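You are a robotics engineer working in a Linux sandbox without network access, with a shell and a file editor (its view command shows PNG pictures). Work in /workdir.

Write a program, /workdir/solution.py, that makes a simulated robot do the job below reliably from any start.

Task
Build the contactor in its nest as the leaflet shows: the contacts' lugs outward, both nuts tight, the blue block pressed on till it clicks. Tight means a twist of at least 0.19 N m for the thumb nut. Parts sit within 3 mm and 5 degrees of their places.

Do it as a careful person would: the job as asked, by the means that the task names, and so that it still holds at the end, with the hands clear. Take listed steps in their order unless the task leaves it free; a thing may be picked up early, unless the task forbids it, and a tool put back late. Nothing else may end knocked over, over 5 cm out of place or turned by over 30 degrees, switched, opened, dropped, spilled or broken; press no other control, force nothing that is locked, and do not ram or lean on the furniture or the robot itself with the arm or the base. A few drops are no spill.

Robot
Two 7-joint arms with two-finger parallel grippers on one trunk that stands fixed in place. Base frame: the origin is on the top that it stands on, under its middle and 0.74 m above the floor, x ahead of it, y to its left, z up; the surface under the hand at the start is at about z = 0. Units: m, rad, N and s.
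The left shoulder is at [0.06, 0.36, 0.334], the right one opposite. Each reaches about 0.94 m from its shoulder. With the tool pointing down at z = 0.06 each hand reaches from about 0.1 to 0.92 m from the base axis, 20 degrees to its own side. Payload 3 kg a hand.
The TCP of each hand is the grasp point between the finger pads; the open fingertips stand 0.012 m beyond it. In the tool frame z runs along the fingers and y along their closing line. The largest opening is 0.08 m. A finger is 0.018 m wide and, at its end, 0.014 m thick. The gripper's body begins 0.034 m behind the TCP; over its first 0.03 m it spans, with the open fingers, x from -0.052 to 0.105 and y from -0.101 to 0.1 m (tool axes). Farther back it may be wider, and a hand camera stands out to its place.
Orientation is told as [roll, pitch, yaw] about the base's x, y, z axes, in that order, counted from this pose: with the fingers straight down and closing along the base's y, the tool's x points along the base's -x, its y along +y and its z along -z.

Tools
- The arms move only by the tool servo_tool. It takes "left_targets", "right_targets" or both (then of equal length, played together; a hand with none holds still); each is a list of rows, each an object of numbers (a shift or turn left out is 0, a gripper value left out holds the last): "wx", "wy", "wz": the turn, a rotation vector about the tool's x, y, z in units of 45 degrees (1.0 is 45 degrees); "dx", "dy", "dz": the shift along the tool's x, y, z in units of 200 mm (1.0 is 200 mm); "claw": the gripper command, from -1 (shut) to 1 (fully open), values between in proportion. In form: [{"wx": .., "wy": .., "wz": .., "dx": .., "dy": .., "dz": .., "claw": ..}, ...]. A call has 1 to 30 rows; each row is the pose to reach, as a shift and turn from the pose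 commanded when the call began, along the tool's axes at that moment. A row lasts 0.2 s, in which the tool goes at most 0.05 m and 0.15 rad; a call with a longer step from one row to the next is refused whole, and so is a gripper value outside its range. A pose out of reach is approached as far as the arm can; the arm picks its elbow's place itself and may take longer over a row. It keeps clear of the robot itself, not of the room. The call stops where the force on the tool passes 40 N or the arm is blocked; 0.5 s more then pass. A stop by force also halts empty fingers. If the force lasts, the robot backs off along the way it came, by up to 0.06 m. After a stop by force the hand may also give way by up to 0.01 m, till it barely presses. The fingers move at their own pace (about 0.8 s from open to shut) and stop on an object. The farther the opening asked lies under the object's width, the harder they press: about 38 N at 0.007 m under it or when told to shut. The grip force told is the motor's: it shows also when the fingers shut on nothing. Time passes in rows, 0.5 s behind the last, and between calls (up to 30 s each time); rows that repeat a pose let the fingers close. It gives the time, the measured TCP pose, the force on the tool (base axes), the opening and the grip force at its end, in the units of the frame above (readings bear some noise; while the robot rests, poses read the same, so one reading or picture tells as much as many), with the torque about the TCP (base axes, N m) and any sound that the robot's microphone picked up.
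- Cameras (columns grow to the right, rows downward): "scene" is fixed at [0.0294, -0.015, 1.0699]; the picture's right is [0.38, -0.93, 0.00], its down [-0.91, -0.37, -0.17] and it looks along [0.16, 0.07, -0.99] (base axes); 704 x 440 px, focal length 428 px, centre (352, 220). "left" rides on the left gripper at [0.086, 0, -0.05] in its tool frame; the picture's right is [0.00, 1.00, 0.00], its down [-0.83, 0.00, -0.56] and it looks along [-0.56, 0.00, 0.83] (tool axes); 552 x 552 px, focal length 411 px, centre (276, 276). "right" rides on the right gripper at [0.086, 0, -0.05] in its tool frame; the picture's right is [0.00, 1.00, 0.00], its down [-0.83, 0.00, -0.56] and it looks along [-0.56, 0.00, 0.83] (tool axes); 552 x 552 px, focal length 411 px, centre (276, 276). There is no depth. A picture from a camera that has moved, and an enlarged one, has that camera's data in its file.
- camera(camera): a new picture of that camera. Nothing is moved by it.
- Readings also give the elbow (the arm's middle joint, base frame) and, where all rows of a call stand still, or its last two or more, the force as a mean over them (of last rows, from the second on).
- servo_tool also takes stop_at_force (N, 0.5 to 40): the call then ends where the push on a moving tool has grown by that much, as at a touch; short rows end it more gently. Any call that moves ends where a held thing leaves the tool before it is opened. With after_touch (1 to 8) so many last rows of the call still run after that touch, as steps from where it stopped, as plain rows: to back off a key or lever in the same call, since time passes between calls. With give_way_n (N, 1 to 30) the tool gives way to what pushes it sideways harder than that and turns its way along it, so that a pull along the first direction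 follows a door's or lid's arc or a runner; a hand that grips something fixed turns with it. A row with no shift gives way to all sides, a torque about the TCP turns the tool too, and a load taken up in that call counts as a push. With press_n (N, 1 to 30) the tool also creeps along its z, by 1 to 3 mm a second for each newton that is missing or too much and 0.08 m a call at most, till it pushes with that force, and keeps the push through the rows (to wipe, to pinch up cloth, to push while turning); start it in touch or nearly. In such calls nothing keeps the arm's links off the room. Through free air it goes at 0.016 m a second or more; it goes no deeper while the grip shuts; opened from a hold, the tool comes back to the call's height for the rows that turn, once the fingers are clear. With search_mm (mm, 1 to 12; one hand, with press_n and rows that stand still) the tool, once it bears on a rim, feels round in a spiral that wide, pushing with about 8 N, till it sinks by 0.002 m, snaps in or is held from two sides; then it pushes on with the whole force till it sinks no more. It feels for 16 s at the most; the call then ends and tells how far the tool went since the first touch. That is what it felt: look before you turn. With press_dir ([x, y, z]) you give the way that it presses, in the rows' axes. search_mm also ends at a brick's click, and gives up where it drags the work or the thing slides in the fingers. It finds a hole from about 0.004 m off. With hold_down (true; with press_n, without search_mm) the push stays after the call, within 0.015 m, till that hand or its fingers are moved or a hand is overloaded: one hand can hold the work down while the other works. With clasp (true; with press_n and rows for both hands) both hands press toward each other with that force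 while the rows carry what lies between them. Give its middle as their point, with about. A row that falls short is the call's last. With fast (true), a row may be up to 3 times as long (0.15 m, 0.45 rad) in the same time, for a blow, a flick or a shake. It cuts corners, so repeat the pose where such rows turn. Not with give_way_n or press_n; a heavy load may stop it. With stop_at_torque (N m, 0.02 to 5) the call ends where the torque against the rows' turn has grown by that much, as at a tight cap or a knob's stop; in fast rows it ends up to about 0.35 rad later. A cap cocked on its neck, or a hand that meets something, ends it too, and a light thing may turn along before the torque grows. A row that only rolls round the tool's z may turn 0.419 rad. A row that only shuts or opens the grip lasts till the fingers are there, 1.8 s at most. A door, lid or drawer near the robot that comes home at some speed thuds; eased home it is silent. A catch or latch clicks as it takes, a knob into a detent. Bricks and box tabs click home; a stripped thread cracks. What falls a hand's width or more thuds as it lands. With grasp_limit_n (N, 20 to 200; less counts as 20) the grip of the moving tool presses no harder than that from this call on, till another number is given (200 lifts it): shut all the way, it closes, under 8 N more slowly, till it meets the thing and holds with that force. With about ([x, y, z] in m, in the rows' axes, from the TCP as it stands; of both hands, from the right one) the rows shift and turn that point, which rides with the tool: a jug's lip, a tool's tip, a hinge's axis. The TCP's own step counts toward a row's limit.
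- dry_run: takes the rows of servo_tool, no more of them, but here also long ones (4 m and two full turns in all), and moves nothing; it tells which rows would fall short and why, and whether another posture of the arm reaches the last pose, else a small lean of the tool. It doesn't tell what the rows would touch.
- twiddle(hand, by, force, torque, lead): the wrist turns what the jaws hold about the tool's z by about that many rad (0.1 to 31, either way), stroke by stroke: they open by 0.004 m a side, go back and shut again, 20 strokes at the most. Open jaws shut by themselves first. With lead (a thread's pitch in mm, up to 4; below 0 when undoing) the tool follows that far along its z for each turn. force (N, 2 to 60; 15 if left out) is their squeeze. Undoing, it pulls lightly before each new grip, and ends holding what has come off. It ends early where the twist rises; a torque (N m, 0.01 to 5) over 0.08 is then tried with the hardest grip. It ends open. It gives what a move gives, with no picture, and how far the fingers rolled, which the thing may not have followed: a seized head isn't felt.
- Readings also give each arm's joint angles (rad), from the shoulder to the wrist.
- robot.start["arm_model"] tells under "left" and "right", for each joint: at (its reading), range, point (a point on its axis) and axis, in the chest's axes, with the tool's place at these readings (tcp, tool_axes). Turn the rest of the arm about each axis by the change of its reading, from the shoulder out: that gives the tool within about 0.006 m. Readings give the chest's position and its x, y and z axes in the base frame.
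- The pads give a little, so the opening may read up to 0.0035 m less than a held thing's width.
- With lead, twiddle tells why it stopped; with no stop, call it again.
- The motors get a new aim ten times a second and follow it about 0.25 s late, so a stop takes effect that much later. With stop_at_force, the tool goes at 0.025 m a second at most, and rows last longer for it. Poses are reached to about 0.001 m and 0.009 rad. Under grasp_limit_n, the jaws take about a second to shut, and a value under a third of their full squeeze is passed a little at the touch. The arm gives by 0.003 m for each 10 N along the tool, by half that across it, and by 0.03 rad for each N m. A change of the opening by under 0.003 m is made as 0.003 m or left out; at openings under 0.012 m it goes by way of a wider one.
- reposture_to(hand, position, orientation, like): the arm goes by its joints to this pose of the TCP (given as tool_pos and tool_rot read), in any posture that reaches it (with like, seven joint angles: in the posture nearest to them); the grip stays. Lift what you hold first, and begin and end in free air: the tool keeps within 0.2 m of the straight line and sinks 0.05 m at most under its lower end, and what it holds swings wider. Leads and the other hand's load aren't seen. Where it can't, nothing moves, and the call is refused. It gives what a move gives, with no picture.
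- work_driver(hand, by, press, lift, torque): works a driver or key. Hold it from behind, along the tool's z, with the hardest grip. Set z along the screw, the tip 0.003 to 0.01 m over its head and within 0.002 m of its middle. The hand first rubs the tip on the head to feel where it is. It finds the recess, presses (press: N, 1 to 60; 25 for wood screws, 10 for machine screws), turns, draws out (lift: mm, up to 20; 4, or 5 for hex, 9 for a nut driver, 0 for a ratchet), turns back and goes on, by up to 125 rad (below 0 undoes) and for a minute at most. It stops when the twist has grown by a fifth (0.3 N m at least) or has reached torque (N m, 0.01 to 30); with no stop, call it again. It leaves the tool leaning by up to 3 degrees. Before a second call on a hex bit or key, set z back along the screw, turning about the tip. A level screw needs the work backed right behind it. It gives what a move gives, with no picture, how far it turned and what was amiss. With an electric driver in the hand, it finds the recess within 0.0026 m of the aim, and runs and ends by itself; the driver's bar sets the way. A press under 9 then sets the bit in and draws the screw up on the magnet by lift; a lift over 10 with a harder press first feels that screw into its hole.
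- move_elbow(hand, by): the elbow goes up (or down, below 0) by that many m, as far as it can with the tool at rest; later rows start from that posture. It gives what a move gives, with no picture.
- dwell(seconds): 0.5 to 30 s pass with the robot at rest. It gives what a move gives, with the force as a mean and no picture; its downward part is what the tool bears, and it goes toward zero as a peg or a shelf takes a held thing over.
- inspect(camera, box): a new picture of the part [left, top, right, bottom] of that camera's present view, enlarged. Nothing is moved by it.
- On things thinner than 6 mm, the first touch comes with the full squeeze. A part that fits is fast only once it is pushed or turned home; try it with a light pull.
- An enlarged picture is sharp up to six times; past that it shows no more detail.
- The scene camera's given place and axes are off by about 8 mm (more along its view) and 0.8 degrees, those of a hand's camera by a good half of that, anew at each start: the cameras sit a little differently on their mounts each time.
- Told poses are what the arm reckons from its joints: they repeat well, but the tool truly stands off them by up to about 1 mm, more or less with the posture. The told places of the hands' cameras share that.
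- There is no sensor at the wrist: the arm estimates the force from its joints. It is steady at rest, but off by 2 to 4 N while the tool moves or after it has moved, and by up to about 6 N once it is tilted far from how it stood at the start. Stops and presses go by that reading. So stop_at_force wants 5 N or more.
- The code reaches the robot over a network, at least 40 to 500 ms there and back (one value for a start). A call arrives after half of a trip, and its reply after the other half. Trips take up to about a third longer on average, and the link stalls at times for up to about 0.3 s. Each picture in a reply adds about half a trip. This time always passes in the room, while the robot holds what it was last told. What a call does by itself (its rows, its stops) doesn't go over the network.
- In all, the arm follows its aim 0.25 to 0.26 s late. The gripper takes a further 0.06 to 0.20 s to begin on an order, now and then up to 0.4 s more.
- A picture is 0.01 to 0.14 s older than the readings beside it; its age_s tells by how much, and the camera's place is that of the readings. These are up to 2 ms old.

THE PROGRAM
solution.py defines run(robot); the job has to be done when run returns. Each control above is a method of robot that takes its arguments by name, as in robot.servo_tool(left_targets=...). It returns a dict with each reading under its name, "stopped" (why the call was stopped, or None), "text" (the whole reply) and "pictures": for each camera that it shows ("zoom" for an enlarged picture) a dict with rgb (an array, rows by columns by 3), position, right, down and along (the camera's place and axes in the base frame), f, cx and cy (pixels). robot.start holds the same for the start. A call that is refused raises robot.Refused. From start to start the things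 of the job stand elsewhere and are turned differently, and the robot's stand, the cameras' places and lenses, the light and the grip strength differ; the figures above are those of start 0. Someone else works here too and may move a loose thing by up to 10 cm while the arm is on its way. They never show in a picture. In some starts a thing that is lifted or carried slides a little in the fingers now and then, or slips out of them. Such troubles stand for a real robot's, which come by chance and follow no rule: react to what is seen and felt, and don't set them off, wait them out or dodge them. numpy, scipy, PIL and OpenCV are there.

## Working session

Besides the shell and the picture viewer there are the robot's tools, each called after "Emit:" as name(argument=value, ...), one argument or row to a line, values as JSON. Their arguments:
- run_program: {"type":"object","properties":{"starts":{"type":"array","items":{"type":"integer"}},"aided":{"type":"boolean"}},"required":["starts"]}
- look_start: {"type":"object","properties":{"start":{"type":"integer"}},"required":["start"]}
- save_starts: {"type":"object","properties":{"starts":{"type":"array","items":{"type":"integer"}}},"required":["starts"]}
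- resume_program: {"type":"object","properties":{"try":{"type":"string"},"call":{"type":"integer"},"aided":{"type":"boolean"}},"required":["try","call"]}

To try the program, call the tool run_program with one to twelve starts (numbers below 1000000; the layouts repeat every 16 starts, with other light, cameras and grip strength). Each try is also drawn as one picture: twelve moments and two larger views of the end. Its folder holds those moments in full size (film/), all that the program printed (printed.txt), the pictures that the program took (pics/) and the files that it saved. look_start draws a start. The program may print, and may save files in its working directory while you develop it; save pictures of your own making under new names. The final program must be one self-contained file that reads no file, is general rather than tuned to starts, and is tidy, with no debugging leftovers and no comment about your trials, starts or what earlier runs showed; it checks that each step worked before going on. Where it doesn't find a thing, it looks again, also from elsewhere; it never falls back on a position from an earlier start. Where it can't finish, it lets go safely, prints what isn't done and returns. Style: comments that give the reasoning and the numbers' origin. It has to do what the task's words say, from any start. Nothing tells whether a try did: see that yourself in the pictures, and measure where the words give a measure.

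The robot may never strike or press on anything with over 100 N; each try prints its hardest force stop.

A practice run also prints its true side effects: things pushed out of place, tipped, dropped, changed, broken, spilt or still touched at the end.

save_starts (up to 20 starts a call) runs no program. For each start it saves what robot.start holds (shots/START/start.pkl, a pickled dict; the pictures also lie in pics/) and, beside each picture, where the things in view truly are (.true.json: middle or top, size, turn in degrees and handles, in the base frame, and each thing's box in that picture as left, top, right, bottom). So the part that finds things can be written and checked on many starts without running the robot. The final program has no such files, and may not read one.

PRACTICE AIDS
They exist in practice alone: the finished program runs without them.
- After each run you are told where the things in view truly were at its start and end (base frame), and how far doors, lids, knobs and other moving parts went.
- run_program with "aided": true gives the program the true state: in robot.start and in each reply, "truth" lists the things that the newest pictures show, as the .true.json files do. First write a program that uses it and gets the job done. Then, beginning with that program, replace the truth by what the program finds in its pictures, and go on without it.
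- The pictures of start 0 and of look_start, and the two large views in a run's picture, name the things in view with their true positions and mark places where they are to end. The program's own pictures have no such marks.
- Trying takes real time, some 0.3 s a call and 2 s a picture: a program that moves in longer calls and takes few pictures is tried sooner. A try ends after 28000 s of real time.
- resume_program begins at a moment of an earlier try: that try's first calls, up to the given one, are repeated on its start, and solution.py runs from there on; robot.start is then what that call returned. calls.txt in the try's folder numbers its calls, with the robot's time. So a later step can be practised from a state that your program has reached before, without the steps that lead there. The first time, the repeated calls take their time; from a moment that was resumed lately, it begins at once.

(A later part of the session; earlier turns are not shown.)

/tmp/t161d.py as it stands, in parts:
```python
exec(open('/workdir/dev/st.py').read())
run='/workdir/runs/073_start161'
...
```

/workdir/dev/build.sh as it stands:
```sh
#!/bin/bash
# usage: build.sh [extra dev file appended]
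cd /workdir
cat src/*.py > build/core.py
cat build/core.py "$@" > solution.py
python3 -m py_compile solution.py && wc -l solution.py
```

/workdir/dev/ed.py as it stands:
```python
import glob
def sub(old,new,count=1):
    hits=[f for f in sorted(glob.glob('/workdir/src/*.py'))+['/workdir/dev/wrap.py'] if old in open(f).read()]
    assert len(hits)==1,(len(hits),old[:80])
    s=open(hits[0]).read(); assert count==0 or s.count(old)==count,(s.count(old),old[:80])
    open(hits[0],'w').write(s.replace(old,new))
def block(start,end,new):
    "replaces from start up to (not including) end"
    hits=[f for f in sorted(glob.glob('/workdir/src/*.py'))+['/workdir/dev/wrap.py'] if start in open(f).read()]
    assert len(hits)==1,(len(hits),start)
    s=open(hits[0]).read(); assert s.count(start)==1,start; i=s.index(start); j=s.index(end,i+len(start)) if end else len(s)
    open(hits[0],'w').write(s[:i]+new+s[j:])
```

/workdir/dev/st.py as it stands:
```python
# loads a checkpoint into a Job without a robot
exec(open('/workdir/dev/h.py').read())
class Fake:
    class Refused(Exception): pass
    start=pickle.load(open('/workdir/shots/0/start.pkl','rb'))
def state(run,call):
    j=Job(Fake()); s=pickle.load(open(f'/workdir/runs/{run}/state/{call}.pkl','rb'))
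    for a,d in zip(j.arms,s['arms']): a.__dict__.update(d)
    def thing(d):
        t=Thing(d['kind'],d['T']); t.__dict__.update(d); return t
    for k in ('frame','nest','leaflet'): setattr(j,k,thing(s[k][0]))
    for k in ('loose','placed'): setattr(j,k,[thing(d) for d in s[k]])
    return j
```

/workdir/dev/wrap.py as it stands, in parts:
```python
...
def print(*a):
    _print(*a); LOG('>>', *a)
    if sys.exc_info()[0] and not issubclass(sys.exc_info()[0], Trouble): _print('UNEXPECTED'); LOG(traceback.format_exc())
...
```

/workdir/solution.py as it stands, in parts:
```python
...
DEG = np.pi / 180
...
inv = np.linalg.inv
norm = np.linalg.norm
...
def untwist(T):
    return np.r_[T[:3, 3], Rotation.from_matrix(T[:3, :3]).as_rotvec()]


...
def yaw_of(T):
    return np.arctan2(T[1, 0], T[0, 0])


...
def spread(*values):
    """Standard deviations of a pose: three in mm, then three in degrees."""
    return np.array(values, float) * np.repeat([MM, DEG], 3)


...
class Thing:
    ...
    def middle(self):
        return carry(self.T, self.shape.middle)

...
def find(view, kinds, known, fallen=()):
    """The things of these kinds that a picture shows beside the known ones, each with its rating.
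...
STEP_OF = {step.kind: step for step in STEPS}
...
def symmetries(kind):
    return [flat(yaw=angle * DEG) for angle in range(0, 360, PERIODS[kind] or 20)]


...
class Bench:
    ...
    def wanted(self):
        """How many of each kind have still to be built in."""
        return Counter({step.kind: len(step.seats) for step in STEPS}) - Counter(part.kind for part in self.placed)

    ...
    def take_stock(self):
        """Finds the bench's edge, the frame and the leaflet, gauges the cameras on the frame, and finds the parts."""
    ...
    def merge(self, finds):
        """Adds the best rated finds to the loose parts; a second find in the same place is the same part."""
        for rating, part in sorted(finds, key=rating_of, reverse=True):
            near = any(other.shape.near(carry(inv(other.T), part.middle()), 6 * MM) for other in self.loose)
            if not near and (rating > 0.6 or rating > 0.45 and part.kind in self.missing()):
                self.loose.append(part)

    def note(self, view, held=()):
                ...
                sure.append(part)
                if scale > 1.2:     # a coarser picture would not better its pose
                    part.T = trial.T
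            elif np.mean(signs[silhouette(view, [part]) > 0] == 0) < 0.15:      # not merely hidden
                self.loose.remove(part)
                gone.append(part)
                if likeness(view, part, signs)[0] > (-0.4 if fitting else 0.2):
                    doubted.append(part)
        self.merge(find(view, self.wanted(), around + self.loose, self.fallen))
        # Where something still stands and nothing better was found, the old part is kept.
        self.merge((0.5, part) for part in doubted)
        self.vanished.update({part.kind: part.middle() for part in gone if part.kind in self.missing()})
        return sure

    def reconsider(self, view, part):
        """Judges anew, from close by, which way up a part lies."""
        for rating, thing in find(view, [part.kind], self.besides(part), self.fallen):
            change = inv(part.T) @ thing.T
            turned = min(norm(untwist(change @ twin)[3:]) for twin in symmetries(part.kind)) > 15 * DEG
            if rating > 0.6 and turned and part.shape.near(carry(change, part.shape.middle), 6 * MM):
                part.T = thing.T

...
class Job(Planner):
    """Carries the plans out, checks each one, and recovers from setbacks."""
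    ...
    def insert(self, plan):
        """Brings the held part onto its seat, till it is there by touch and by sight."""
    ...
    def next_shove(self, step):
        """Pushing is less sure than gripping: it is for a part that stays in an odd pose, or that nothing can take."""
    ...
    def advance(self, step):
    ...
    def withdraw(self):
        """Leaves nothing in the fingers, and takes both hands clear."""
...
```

```bash
cd /workdir && cat > /tmp/e6.py <<'EOF'
import sys,re; sys.path.insert(0,'/workdir/dev')
from ed import *
sub('''        self.merge(find(view, self.wanted(), around + self.loose, self.fallen))
        # Where something still stands and nothing better was found, the old part is kept.
        self.merge((0.5, part) for part in doubted)
''','''        count = len(self.loose)
        self.merge(find(view, self.wanted(), around + self.loose, self.fallen))
        sure += [part for part in gone if self.reclaim(part, count)]
        # Where something still stands and nothing better was found, the old part is kept.
        self.merge((0.5, part) for part in doubted if part not in sure)
''')
sub('''    def reconsider(self, view, part):
''','''    def reclaim(self, part, count):
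        """A find, past the first count loose parts, that lies just as a forgotten part lay is that same part."""
        for number, twin in itertools.product(range(count, len(self.loose)), symmetries(part.kind)):
            T = self.loose[number].T @ twin
            if self.loose[number].kind == part.kind and norm(untwist(inv(part.T) @ T) / spread(4, 4, 4, 5, 5, 5)) < 1:
                self.loose[number], part.T = part, T
                return True
        return False

    def reconsider(self, view, part):
''')
EOF
python3 /tmp/e6.py && python3 /tmp/t161d.py && dev/build.sh && awk 'length>120' solution.py && cp solution.py /tmp/solution_final9.py && rm -rf /tmp/src_074 && cp -r src /tmp/src_074 && md5sum solution.py
cat > /tmp/shove_test.py <<'EOF'


def run(robot):
    job = Job(robot)
    job.take_stock()
    for kind in ("rail",):
        step = STEP_OF[kind]
        print([(np.round(p.middle(), 3), round(yaw_of(p.T) / DEG)) for p in job.loose if p.kind == kind])
        job.stalls = 2
        chosen = job.next_shove(step)
        print("shove", chosen and (chosen.arm.hand, np.round(chosen.start[:3, 3], 3), np.round(chosen.stroke, 3)))
        job.next_shove = lambda step: chosen
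        job.advance(step)
        print([(np.round(p.middle(), 3), round(yaw_of(p.T) / DEG)) for p in job.loose if p.kind == kind])
    job.withdraw()
EOF
cat /tmp/solution_final9.py /tmp/shove_test.py > solution.py
```

```text
['066_left.png', '071_left.png', '075_left.png', '078_left.png']
0.714138388633728 0.7 -1.6 7.7 0.3 -0.6 -0.2 (301.0,-0.6,-0.0) yaw -89.8 tilt 0.0
[(3360, '(319.4,140.8,10.0) yaw -7.3 tilt 90.0', 1)]
538 settle 0.51 [0.05 0.47 1.  ] inside True []
   sight False True [(3360, '(319.4,140.8,10.0) yaw -7.3 tilt 90.0', 1)] 0.0
541 settle 0.67 [0.65 0.82 1.  ] inside True [(np.float64(0.6), '(319.3,140.7,10.0) yaw -7.2 tilt 90.0', 1)]
   sight True True [(3360, '(319.3,140.7,10.0) yaw -7.2 tilt 90.0', 1)] 0.02
546 settle 0.47 [0.12 0.61 1.  ] inside True []
   sight False True [(3360, '(319.3,140.7,10.0) yaw -7.2 tilt 90.0', 1)] 0.0
549 settle 0.66 [0.64 0.81 1.  ] inside True [(np.float64(0.59), '(319.3,140.6,10.0) yaw -7.3 tilt 90.0', 1)]
   sight True True [(3360, '(319.3,140.6,10.0) yaw -7.3 tilt 90.0', 1)] 0.02
554 settle 0.47 [-0.31  0.57  0.99] inside True []
   sight False True [(3360, '(319.3,140.6,10.0) yaw -7.3 tilt 90.0', 1)] 0.0
557 settle 0.67 [0.65 0.82 1.  ] inside True [(np.float64(0.6), '(319.3,140.7,10.0) yaw -7.3 tilt 90.0', 1)]
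   sight True True [(3360, '(319.3,140.7,10.0) yaw -7.3 tilt 90.0', 1)] 0.02
2679 solution.py
191bf1a37c1dff9340583ede356eafdf  solution.py
```

Emit:
run_program(
  starts=[1],
  aided=true,
)

```text
start 1: the program ran to its end; ended at 180 s after 79 calls; force stops 0; side effects: none; picture: runs/074_start1/film.png
truly, at the start (base frame, m): magnet coil middle [0.228, 0.242, 0.014], turned 78.0 degrees; return spring middle [0.124, -0.029, 0.007], turned 38.0 degrees; contact carrier middle [0.309, 0.139, 0.02], turned -171.0 degrees; contact bridge middle [0.14, 0.133, 0.006], turned 23.0 degrees; contact bridge middle [0.398, -0.153, 0.006], turned 138.0 degrees; contact bridge middle [0.195, -0.06, 0.006], turned 13.0 degrees; terminal rail middle [0.271, 0.403, 0.011], turned 5.0 degrees; fixed contact middle [0.464, -0.279, 0.01], turned -138.0 degrees; fixed contact middle [0.288, -0.133, 0.01], turned 110.0 degrees; fixed contact middle [0.084, -0.107, 0.01], turned -88.0 degrees; terminal rail middle [0.529, 0.276, 0.011], turned 15.0 degrees; fixed contact middle [0.327, -0.224, 0.01], turned -117.0 degrees; fixed contact middle [0.424, -0.094, 0.01], turned -18.0 degrees; fixed contact middle [0.208, -0.404, 0.01], turned -109.0 degrees; arc chute middle [0.417, 0.14, 0.02], turned 75.0 degrees; thumb nut middle [0.253, -0.196, 0.007], turned -112.0 degrees
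truly, at the end (base frame, m): magnet coil middle [0.228, 0.242, 0.014], turned 78.0 degrees; return spring middle [0.124, -0.029, 0.007], turned 38.0 degrees; contact carrier middle [0.309, 0.139, 0.02], turned -171.0 degrees; contact bridge middle [0.14, 0.133, 0.006], turned 23.0 degrees; contact bridge middle [0.398, -0.153, 0.006], turned 138.0 degrees; contact bridge middle [0.195, -0.06, 0.006], turned 13.0 degrees; terminal rail middle [0.278, 0.311, 0.011], turned 4.0 degrees; fixed contact middle [0.464, -0.279, 0.01], turned -138.0 degrees; fixed contact middle [0.288, -0.133, 0.01], turned 110.0 degrees; fixed contact middle [0.084, -0.107, 0.01], turned -88.0 degrees; terminal rail middle [0.529, 0.276, 0.011], turned 15.0 degrees; fixed contact middle [0.327, -0.224, 0.01], turned -117.0 degrees; fixed contact middle [0.424, -0.094, 0.01], turned -18.0 degrees; fixed contact middle [0.208, -0.404, 0.01], turned -109.0 degrees; arc chute middle [0.417, 0.14, 0.02], turned 75.0 degrees; thumb nut middle [0.253, -0.196, 0.007], turned -112.0 degrees
[(array([0.27 , 0.404, 0.01 ]), 5), (array([0.529, 0.277, 0.01 ]), 15)]
shove ('left', array([0.271, 0.44 , 0.018]), array([ 0.009, -0.1  ,  0.   ]))
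[(array([0.529, 0.277, 0.01 ]), 15), (array([0.278, 0.312, 0.01 ]), 4)]
```

```bash
cd /workdir && cp /tmp/solution_final9.py solution.py && md5sum solution.py
```

```text
191bf1a37c1dff9340583ede356eafdf  solution.py
```

Emit:
run_program(
  starts=[192,193,194,195,196,213,198,231,184],
)

```text
start 192: the program ran to its end; ended at 1494 s after 832 calls; force stops 0; side effects: none; picture: runs/075_start192/film.png
truly, at the start (base frame, m): magnet coil middle [0.3, 0.317, 0.014], turned -12.0 degrees; return spring middle [0.442, 0.133, 0.007], turned -48.0 degrees; contact carrier middle [0.239, 0.444, 0.02], turned 132.0 degrees; contact bridge middle [0.369, -0.081, 0.006], turned 96.0 degrees; contact bridge middle [0.366, -0.15, 0.006], turned -35.0 degrees; contact bridge middle [0.251, -0.18, 0.006], turned 157.0 degrees; terminal rail middle [0.078, 0.163, 0.011], turned 91.0 degrees; fixed contact middle [0.12, 0.059, 0.01], turned 20.0 degrees; fixed contact middle [0.154, -0.035, 0.01], turned -130.0 degrees; terminal rail middle [0.382, 0.448, 0.011], turned 160.0 degrees; fixed contact middle [0.396, 0.031, 0.01], turned 64.0 degrees; fixed contact middle [0.301, 0.011, 0.01], turned 18.0 degrees; arc chute middle [0.412, 0.276, 0.02], turned 110.0 degrees; thumb nut middle [0.097, -0.078, 0.007], turned -80.0 degrees; thumb nut middle [0.159, 0.161, 0.007], turned 141.0 degrees; auxiliary block middle [0.199, 0.053, 0.013], turned 168.0 degrees
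truly, at the end (base frame, m): contact bridge middle [0.3, 0.12, 0.089], turned 90.0 degrees; contact bridge middle [0.301, 0.151, 0.089], turned -90.0 degrees; terminal rail middle [0.27, 0.151, 0.077], turned -90.0 degrees; fixed contact middle [0.269, 0.12, 0.086], turned -90.0 degrees; fixed contact middle [0.269, 0.181, 0.086], turned -90.0 degrees; fixed contact middle [0.269, 0.15, 0.086], turned -90.0 degrees; terminal rail middle [0.33, 0.15, 0.077], turned 90.0 degrees; fixed contact middle [0.331, 0.12, 0.085], turned 89.0 degrees; fixed contact middle [0.331, 0.15, 0.085], turned 90.0 degrees; arc chute middle [0.3, 0.15, 0.095], turned 90.0 degrees; thumb nut middle [0.3, 0.208, 0.115], turned -124.0 degrees; thumb nut middle [0.3, 0.092, 0.115], turned 109.0 degrees; auxiliary block middle [0.3, 0.15, 0.121], turned -90.0 degrees
Setback: the right arm stopped on its way: stopped in row 13 (right hand): the held thing left the tool; the commanded pose is now the measured one
Setback: the left arm stopped on its way: stopped in row 5 (left hand): the held thing left the tool; the commanded pose is now the measured one
Setback: the left arm stopped on its way: stopped in row 10 (left hand): the held thing left the tool; the commanded pose is now the measured one
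The contactor is built.

start 193: the program ran to its end; ended at 1463 s after 720 calls; force stops 0; side effects: none; picture: runs/075_start193/film.png
truly, at the start (base frame, m): magnet coil middle [0.228, 0.242, 0.014], turned 78.0 degrees; return spring middle [0.124, -0.029, 0.007], turned 38.0 degrees; contact carrier middle [0.309, 0.139, 0.02], turned -171.0 degrees; contact bridge middle [0.398, -0.153, 0.006], turned 138.0 degrees; contact bridge middle [0.195, -0.06, 0.006], turned 13.0 degrees; terminal rail middle [0.271, 0.403, 0.011], turned 5.0 degrees; fixed contact middle [0.464, -0.279, 0.01], turned -138.0 degrees; fixed contact middle [0.288, -0.133, 0.01], turned 110.0 degrees; terminal rail middle [0.529, 0.276, 0.011], turned 15.0 degrees; fixed contact middle [0.327, -0.224, 0.01], turned -117.0 degrees; fixed contact middle [0.424, -0.094, 0.01], turned -18.0 degrees; fixed contact middle [0.208, -0.404, 0.01], turned -109.0 degrees; arc chute middle [0.417, 0.14, 0.02], turned 75.0 degrees; thumb nut middle [0.253, -0.196, 0.007], turned -112.0 degrees; thumb nut middle [0.278, -0.26, 0.007], turned -177.0 degrees; auxiliary block middle [0.437, -0.212, 0.013], turned 175.0 degrees
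truly, at the end (base frame, m): contact bridge middle [0.301, -0.03, 0.089], turned -90.0 degrees; terminal rail middle [0.33, 0.001, 0.077], turned -90.0 degrees; fixed contact middle [0.27, 0.0, 0.085], turned -90.0 degrees; fixed contact middle [0.331, 0.03, 0.086], turned 89.0 degrees; fixed contact middle [0.331, -0.029, 0.086], turned 91.0 degrees; terminal rail middle [0.27, 0.0, 0.077], turned -90.0 degrees; fixed contact middle [0.27, -0.03, 0.085], turned -90.0 degrees; fixed contact middle [0.269, 0.03, 0.085], turned -90.0 degrees; fixed contact middle [0.331, 0.001, 0.086], turned 90.0 degrees; arc chute middle [0.299, 0.0, 0.095], turned 90.0 degrees; thumb nut middle [0.3, -0.058, 0.115], turned -152.0 degrees; thumb nut middle [0.3, 0.058, 0.115], turned 129.0 degrees; auxiliary block middle [0.299, 0.0, 0.121], turned 90.0 degrees
The contactor is built.

start 194: the program ran to its end; ended at 1480 s after 670 calls; force stops 0; side effects: none; picture: runs/075_start194/film.png
truly, at the start (base frame, m): magnet coil middle [0.417, 0.327, 0.014], turned -18.0 degrees; return spring middle [0.394, 0.081, 0.007], turned -88.0 degrees; contact carrier middle [0.108, 0.214, 0.02], turned 100.0 degrees; contact bridge middle [0.447, -0.237, 0.006], turned 48.0 degrees; contact bridge middle [0.343, -0.218, 0.006], turned 97.0 degrees; contact bridge middle [0.188, -0.266, 0.006], turned 83.0 degrees; terminal rail middle [0.227, 0.334, 0.011], turned 110.0 degrees; fixed contact middle [0.178, 0.109, 0.01], turned -171.0 degrees; fixed contact middle [0.136, 0.015, 0.01], turned -167.0 degrees; fixed contact middle [0.407, -0.122, 0.01], turned -145.0 degrees; terminal rail middle [0.251, 0.204, 0.011], turned 166.0 degrees; fixed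 contact middle [0.255, -0.377, 0.01], turned 102.0 degrees; fixed contact middle [0.184, -0.207, 0.01], turned -129.0 degrees; fixed contact middle [0.405, -0.068, 0.01], turned 75.0 degrees; arc chute middle [0.39, 0.199, 0.02], turned 60.0 degrees; thumb nut middle [0.523, -0.242, 0.007], turned -80.0 degrees
truly, at the end (base frame, m): contact bridge middle [0.3, 0.051, 0.089], turned 90.0 degrees; contact bridge middle [0.299, 0.021, 0.089], turned 89.0 degrees; terminal rail middle [0.33, 0.05, 0.077], turned 90.0 degrees; fixed contact middle [0.331, 0.021, 0.086], turned 90.0 degrees; fixed contact middle [0.331, 0.051, 0.086], turned 90.0 degrees; fixed contact middle [0.269, 0.051, 0.085], turned -91.0 degrees; terminal rail middle [0.271, 0.05, 0.077], turned -90.0 degrees; fixed contact middle [0.27, 0.081, 0.085], turned -91.0 degrees; fixed contact middle [0.27, 0.021, 0.085], turned -91.0 degrees; fixed contact middle [0.331, 0.081, 0.086], turned 89.0 degrees; arc chute middle [0.3, 0.05, 0.095], turned 90.0 degrees; thumb nut middle [0.3, 0.108, 0.115], turned -132.0 degrees; thumb nut middle [0.3, -0.008, 0.115], turned 178.0 degrees; auxiliary block middle [0.3, 0.05, 0.121], turned -91.0 degrees
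The contactor is built.

start 195: the program ran to its end; ended at 1512 s after 791 calls; force stops 0; side effects: none; picture: runs/075_start195/film.png
truly, at the start (base frame, m): magnet coil middle [0.516, 0.261, 0.014], turned 5.0 degrees; return spring middle [0.321, 0.117, 0.007], turned -125.0 degrees; contact bridge middle [0.217, -0.407, 0.006], turned -79.0 degrees; contact bridge middle [0.273, -0.227, 0.006], turned 174.0 degrees; contact bridge middle [0.209, -0.256, 0.006], turned -62.0 degrees; terminal rail middle [0.288, 0.267, 0.011], turned -107.0 degrees; fixed contact middle [0.406, -0.108, 0.01], turned -145.0 degrees; fixed contact middle [0.319, -0.189, 0.01], turned 154.0 degrees; fixed contact middle [0.269, -0.351, 0.01], turned 67.0 degrees; terminal rail middle [0.418, 0.19, 0.011], turned -72.0 degrees; fixed contact middle [0.369, -0.369, 0.01], turned 33.0 degrees; fixed contact middle [0.399, -0.26, 0.01], turned -88.0 degrees; fixed contact middle [0.372, -0.196, 0.01], turned 178.0 degrees; arc chute middle [0.119, 0.132, 0.02], turned -180.0 degrees; thumb nut middle [0.426, -0.447, 0.007], turned 121.0 degrees; thumb nut middle [0.179, -0.056, 0.007], turned 178.0 degrees
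truly, at the end (base frame, m): magnet coil middle [0.301, -0.05, 0.026], turned 0.0 degrees; return spring middle [0.3, -0.05, 0.047], turned -131.0 degrees; contact carrier middle [0.301, -0.05, 0.074], turned 90.0 degrees; contact bridge middle [0.301, -0.05, 0.089], turned 90.0 degrees; terminal rail middle [0.33, -0.049, 0.077], turned -90.0 degrees; fixed contact middle [0.27, -0.02, 0.085], turned -90.0 degrees; fixed contact middle [0.332, -0.019, 0.086], turned 90.0 degrees; fixed contact middle [0.331, -0.079, 0.086], turned 90.0 degrees; terminal rail middle [0.27, -0.05, 0.077], turned -90.0 degrees; fixed contact middle [0.331, -0.049, 0.086], turned 90.0 degrees; fixed contact middle [0.269, -0.08, 0.085], turned -91.0 degrees; fixed contact middle [0.269, -0.05, 0.085], turned -90.0 degrees; arc chute middle [0.3, -0.05, 0.095], turned -90.0 degrees; thumb nut middle [0.3, 0.008, 0.115], turned 47.0 degrees; thumb nut middle [0.3, -0.108, 0.115], turned 84.0 degrees; auxiliary block middle [0.3, -0.05, 0.121], turned 90.0 degrees
Setback: the left arm stopped on its way: stopped in row 4 (left hand): the held thing left the tool; the commanded pose is now the measured one
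Setback: the left arm stopped on its way: stopped in row 9 (left hand): the held thing left the tool; the commanded pose is now the measured one
The contactor is built.

start 196: the program ran to its end; ended at 1473 s after 801 calls; force stops 0; side effects: none; picture: runs/075_start196/film.png
truly, at the start (base frame, m): magnet coil middle [0.458, 0.103, 0.014], turned -66.0 degrees; return spring middle [0.426, 0.015, 0.007], turned -73.0 degrees; contact carrier middle [0.26, 0.304, 0.02], turned -75.0 degrees; contact bridge middle [0.224, -0.189, 0.006], turned 115.0 degrees; contact bridge middle [0.246, -0.261, 0.006], turned 107.0 degrees; contact bridge middle [0.404, -0.061, 0.006], turned -109.0 degrees; terminal rail middle [0.055, 0.173, 0.011], turned -83.0 degrees; fixed contact middle [0.191, -0.314, 0.01], turned -128.0 degrees; fixed contact middle [0.474, -0.121, 0.01], turned -88.0 degrees; fixed contact middle [0.31, -0.106, 0.01], turned 130.0 degrees; terminal rail middle [0.216, 0.421, 0.011], turned -31.0 degrees; fixed contact middle [0.145, -0.084, 0.01], turned -143.0 degrees; fixed contact middle [0.132, 0.039, 0.01], turned 147.0 degrees; fixed contact middle [0.472, -0.057, 0.01], turned 45.0 degrees; arc chute middle [0.391, 0.371, 0.02], turned -156.0 degrees; thumb nut middle [0.086, -0.197, 0.007], turned -88.0 degrees
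truly, at the end (base frame, m): contact carrier middle [0.299, 0.101, 0.074], turned -90.0 degrees; contact bridge middle [0.299, 0.131, 0.089], turned 90.0 degrees; contact bridge middle [0.3, 0.071, 0.089], turned 90.0 degrees; contact bridge middle [0.299, 0.101, 0.089], turned -90.0 degrees; terminal rail middle [0.27, 0.1, 0.077], turned -90.0 degrees; fixed contact middle [0.269, 0.13, 0.086], turned -89.0 degrees; fixed contact middle [0.269, 0.1, 0.086], turned -89.0 degrees; fixed contact middle [0.331, 0.07, 0.085], turned 90.0 degrees; terminal rail middle [0.33, 0.101, 0.077], turned -90.0 degrees; fixed contact middle [0.27, 0.07, 0.086], turned -90.0 degrees; fixed contact middle [0.331, 0.1, 0.085], turned 90.0 degrees; fixed contact middle [0.331, 0.13, 0.085], turned 90.0 degrees; arc chute middle [0.3, 0.101, 0.095], turned -90.0 degrees; thumb nut middle [0.3, 0.158, 0.115], turned -155.0 degrees; thumb nut middle [0.3, 0.042, 0.115], turned 134.0 degrees; auxiliary block middle [0.3, 0.101, 0.121], turned -90.0 degrees
Setback: the spring has turned in the fingers
Setback: the left arm fell short of its aim
Setback: the left arm stopped on its way: stopped in row 3 (left hand): the held thing left the tool; the commanded pose is now the measured one
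The contactor is built.

start 213: the program ran to its end; ended at 1795 s after 904 calls; force stops 0; side effects: none; picture: runs/075_start213/film.png
truly, at the start (base frame, m): magnet coil middle [0.279, 0.227, 0.014], turned -14.0 degrees; contact carrier middle [0.11, 0.067, 0.02], turned -51.0 degrees; contact bridge middle [0.228, -0.349, 0.006], turned -150.0 degrees; contact bridge middle [0.3, -0.472, 0.006], turned 73.0 degrees; contact bridge middle [0.403, -0.252, 0.006], turned -21.0 degrees; terminal rail middle [0.173, -0.035, 0.011], turned 153.0 degrees; fixed contact middle [0.396, -0.467, 0.01], turned -98.0 degrees; fixed contact middle [0.42, -0.531, 0.01], turned -161.0 degrees; terminal rail middle [0.29, 0.11, 0.011], turned 82.0 degrees; fixed contact middle [0.372, -0.59, 0.01], turned -96.0 degrees; fixed contact middle [0.243, -0.66, 0.01], turned 42.0 degrees; arc chute middle [0.353, -0.072, 0.02], turned -180.0 degrees; thumb nut middle [0.23, -0.509, 0.007], turned 107.0 degrees; thumb nut middle [0.408, -0.322, 0.007], turned -86.0 degrees; auxiliary block middle [0.034, -0.531, 0.013], turned 128.0 degrees; leaflet middle [0.556, -0.175, 0.133], turned -90.0 degrees
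truly, at the end (base frame, m): contact bridge middle [0.25, -0.23, 0.089], turned -90.0 degrees; terminal rail middle [0.22, -0.2, 0.077], turned 90.0 degrees; fixed contact middle [0.281, -0.201, 0.085], turned 90.0 degrees; fixed contact middle [0.219, -0.201, 0.086], turned -91.0 degrees; fixed contact middle [0.22, -0.17, 0.086], turned -90.0 degrees; terminal rail middle [0.28, -0.2, 0.077], turned 90.0 degrees; fixed contact middle [0.281, -0.171, 0.085], turned 89.0 degrees; fixed contact middle [0.219, -0.231, 0.086], turned -91.0 degrees; fixed contact middle [0.281, -0.23, 0.085], turned 90.0 degrees; arc chute middle [0.25, -0.2, 0.095], turned -90.0 degrees; thumb nut middle [0.25, -0.258, 0.115], turned 72.0 degrees; thumb nut middle [0.25, -0.142, 0.115], turned -171.0 degrees; auxiliary block middle [0.25, -0.2, 0.121], turned -91.0 degrees
The contactor is built.

start 198: the program ran to its end; ended at 1595 s after 834 calls; force stops 1, the hardest at 40 N; side effects: none; picture: runs/075_start198/film.png
truly, at the start (base frame, m): magnet coil middle [0.027, 0.215, 0.014], turned -93.0 degrees; return spring middle [0.446, 0.031, 0.007], turned -146.0 degrees; contact carrier middle [0.186, 0.1, 0.02], turned 85.0 degrees; contact bridge middle [0.47, -0.196, 0.006], turned 12.0 degrees; contact bridge middle [0.456, -0.063, 0.006], turned -68.0 degrees; contact bridge middle [0.238, -0.321, 0.006], turned 19.0 degrees; terminal rail middle [0.422, 0.122, 0.011], turned 8.0 degrees; fixed contact middle [0.352, -0.267, 0.01], turned -164.0 degrees; fixed contact middle [0.206, 0.003, 0.01], turned 58.0 degrees; fixed contact middle [0.211, -0.141, 0.01], turned -133.0 degrees; terminal rail middle [0.43, 0.352, 0.011], turned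 -93.0 degrees; fixed contact middle [0.304, -0.343, 0.01], turned 4.0 degrees; fixed contact middle [0.414, -0.32, 0.01], turned -173.0 degrees; fixed contact middle [0.151, -0.071, 0.01], turned 151.0 degrees; arc chute middle [0.404, 0.211, 0.02], turned -161.0 degrees; thumb nut middle [0.471, -0.343, 0.007], turned 4.0 degrees
truly, at the end (base frame, m): contact carrier middle [0.3, 0.001, 0.074], turned 90.0 degrees; contact bridge middle [0.3, 0.031, 0.089], turned 89.0 degrees; contact bridge middle [0.3, 0.001, 0.089], turned 90.0 degrees; contact bridge middle [0.3, -0.029, 0.089], turned 90.0 degrees; terminal rail middle [0.27, 0.001, 0.077], turned -90.0 degrees; fixed contact middle [0.269, 0.001, 0.086], turned -91.0 degrees; fixed contact middle [0.269, 0.031, 0.086], turned -90.0 degrees; fixed contact middle [0.269, -0.029, 0.086], turned -91.0 degrees; terminal rail middle [0.33, 0.0, 0.077], turned -90.0 degrees; fixed contact middle [0.331, 0.03, 0.085], turned 89.0 degrees; fixed contact middle [0.331, 0.0, 0.085], turned 90.0 degrees; fixed contact middle [0.331, -0.03, 0.085], turned 89.0 degrees; arc chute middle [0.3, 0.0, 0.095], turned -90.0 degrees; thumb nut middle [0.3, 0.058, 0.115], turned -39.0 degrees; thumb nut middle [0.3, -0.058, 0.115], turned -82.0 degrees; auxiliary block middle [0.3, 0.0, 0.121], turned 90.0 degrees
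Setback: the contact stops 4 mm over its seat
Setback: the contact stops 4 mm over its seat
The contactor is built.

start 231: the program ran to its end; ended at 2271 s after 1454 calls; force stops 0; side effects: none; picture: runs/075_start231/film.png
truly, at the start (base frame, m): magnet coil middle [0.29, 0.213, 0.014], turned 29.0 degrees; return spring middle [0.144, 0.272, 0.007], turned 133.0 degrees; contact carrier middle [0.138, 0.17, 0.02], turned 20.0 degrees; contact bridge middle [0.191, -0.173, 0.006], turned 18.0 degrees; contact bridge middle [0.459, -0.131, 0.006], turned -51.0 degrees; contact bridge middle [0.444, 0.089, 0.006], turned 93.0 degrees; terminal rail middle [0.262, 0.373, 0.011], turned -90.0 degrees; fixed contact middle [0.201, -0.01, 0.01], turned -168.0 degrees; fixed contact middle [0.507, -0.352, 0.01], turned -89.0 degrees; fixed contact middle [0.445, 0.017, 0.01], turned -165.0 degrees; terminal rail middle [0.416, 0.394, 0.011], turned -160.0 degrees; fixed contact middle [0.387, -0.165, 0.01], turned 0.0 degrees; fixed contact middle [0.384, 0.069, 0.01], turned 1.0 degrees; fixed contact middle [0.15, 0.097, 0.01], turned 130.0 degrees; arc chute middle [0.439, 0.185, 0.02], turned -78.0 degrees; thumb nut middle [0.213, -0.102, 0.007], turned -96.0 degrees
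truly, at the end (base frame, m): contact bridge middle [0.301, 0.051, 0.089], turned -90.0 degrees; contact bridge middle [0.3, 0.081, 0.089], turned 90.0 degrees; terminal rail middle [0.27, 0.051, 0.077], turned -90.0 degrees; fixed contact middle [0.27, 0.081, 0.086], turned -90.0 degrees; fixed contact middle [0.269, 0.05, 0.086], turned -90.0 degrees; fixed contact middle [0.331, 0.051, 0.085], turned 89.0 degrees; terminal rail middle [0.33, 0.05, 0.077], turned -90.0 degrees; fixed contact middle [0.331, 0.08, 0.086], turned 90.0 degrees; fixed contact middle [0.269, 0.021, 0.086], turned -91.0 degrees; fixed contact middle [0.331, 0.02, 0.085], turned 90.0 degrees; arc chute middle [0.3, 0.051, 0.095], turned -91.0 degrees; thumb nut middle [0.3, -0.008, 0.115], turned -21.0 degrees; auxiliary block middle [0.232, -0.335, 0.013], turned 68.0 degrees
Setback: the right arm stopped on its way: stopped in row 4 (right hand): the held thing left the tool; the commanded pose is now the measured one
Setback: no spring can be taken from where it lies
Setback: the left arm stopped on its way: stopped in row 8 (left hand): the held thing left the tool; the commanded pose is now the measured one
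Setback: no nut can be taken from where it lies
Setback: no nut can be taken from where it lies
Not finished: no further nut is to be seen.  Not built in: 1 x nut, 1 x block.

start 184: the program ran to its end; ended at 1332 s after 703 calls; force stops 0; side effects: none; picture: runs/075_start184/film.png
truly, at the start (base frame, m): magnet coil middle [0.24, 0.226, 0.014], turned 10.0 degrees; return spring middle [0.206, -0.013, 0.007], turned -52.0 degrees; contact carrier middle [0.181, 0.353, 0.02], turned 121.0 degrees; contact bridge middle [0.147, -0.234, 0.006], turned 26.0 degrees; contact bridge middle [0.074, -0.091, 0.006], turned -77.0 degrees; contact bridge middle [0.442, 0.017, 0.006], turned 85.0 degrees; terminal rail middle [0.382, 0.329, 0.011], turned 171.0 degrees; fixed contact middle [0.438, 0.1, 0.01], turned -179.0 degrees; fixed contact middle [0.198, -0.098, 0.01], turned -150.0 degrees; fixed contact middle [0.194, 0.149, 0.01], turned 19.0 degrees; terminal rail middle [0.442, 0.454, 0.011], turned 69.0 degrees; fixed contact middle [0.418, -0.105, 0.01], turned 13.0 degrees; fixed contact middle [0.493, -0.179, 0.01], turned -48.0 degrees; fixed contact middle [0.31, -0.126, 0.01], turned 110.0 degrees; arc chute middle [0.403, 0.228, 0.02], turned 156.0 degrees; thumb nut middle [0.385, -0.358, 0.007], turned -79.0 degrees
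truly, at the end (base frame, m): terminal rail middle [0.27, 0.051, 0.077], turned 90.0 degrees; fixed contact middle [0.269, 0.051, 0.086], turned -91.0 degrees; fixed contact middle [0.269, 0.081, 0.086], turned -91.0 degrees; fixed contact middle [0.33, 0.02, 0.085], turned 89.0 degrees; terminal rail middle [0.329, 0.05, 0.077], turned 90.0 degrees; fixed contact middle [0.33, 0.08, 0.085], turned 89.0 degrees; fixed contact middle [0.269, 0.021, 0.086], turned -91.0 degrees; fixed contact middle [0.33, 0.05, 0.085], turned 89.0 degrees; arc chute middle [0.3, 0.05, 0.095], turned 90.0 degrees; thumb nut middle [0.3, 0.108, 0.115], turned -135.0 degrees; thumb nut middle [0.3, -0.008, 0.115], turned -176.0 degrees; auxiliary block middle [0.3, 0.05, 0.121], turned 90.0 degrees
The contactor is built.
```

```bash
cd /workdir && md5sum solution.py runs/075_start231/solution.py
```

```text
191bf1a37c1dff9340583ede356eafdf  solution.py
191bf1a37c1dff9340583ede356eafdf  runs/075_start231/solution.py
```

View /workdir/runs/075_start231/film.png

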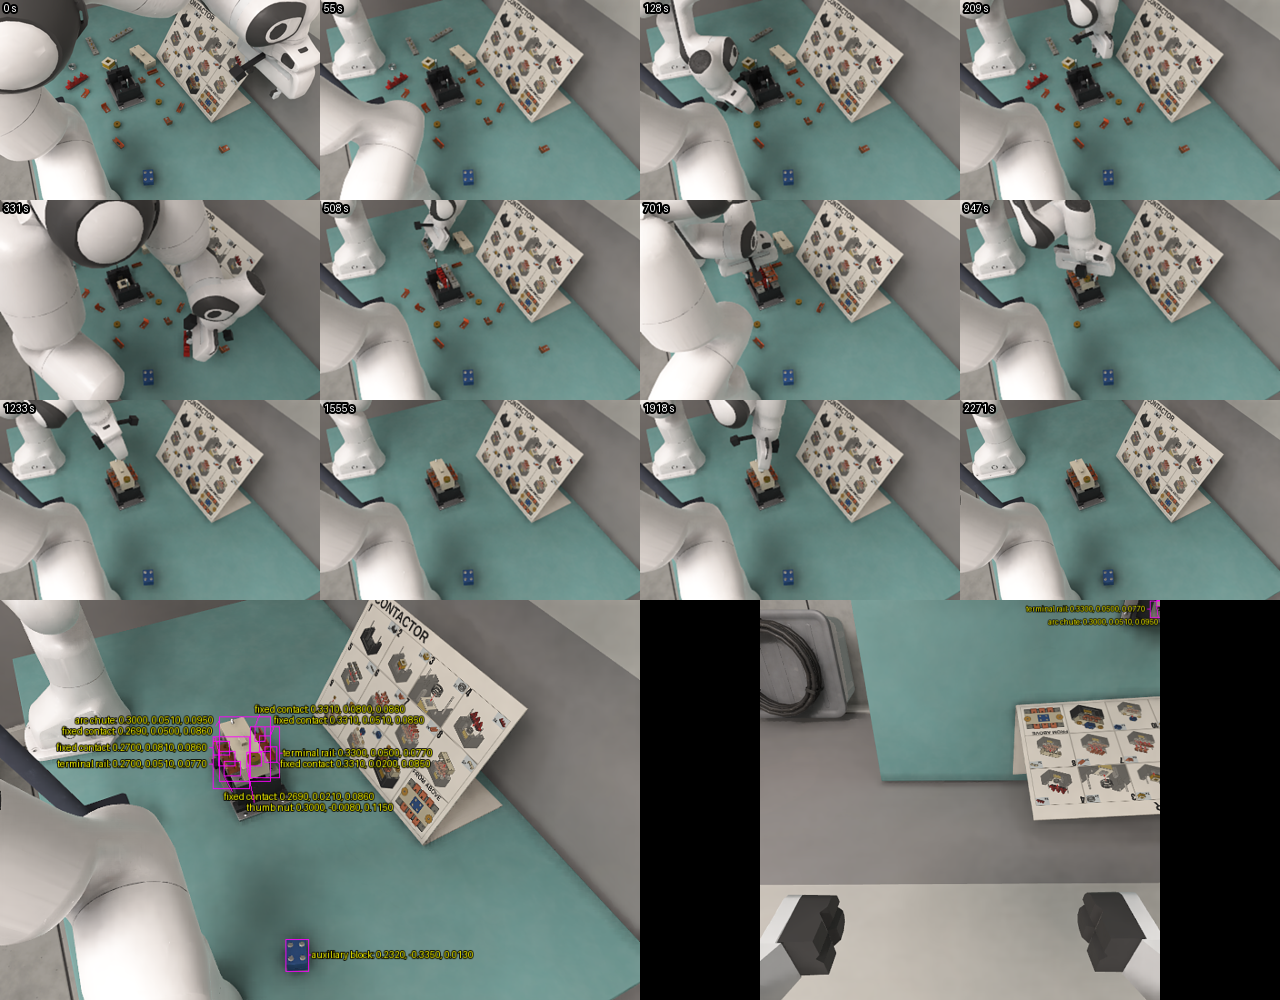

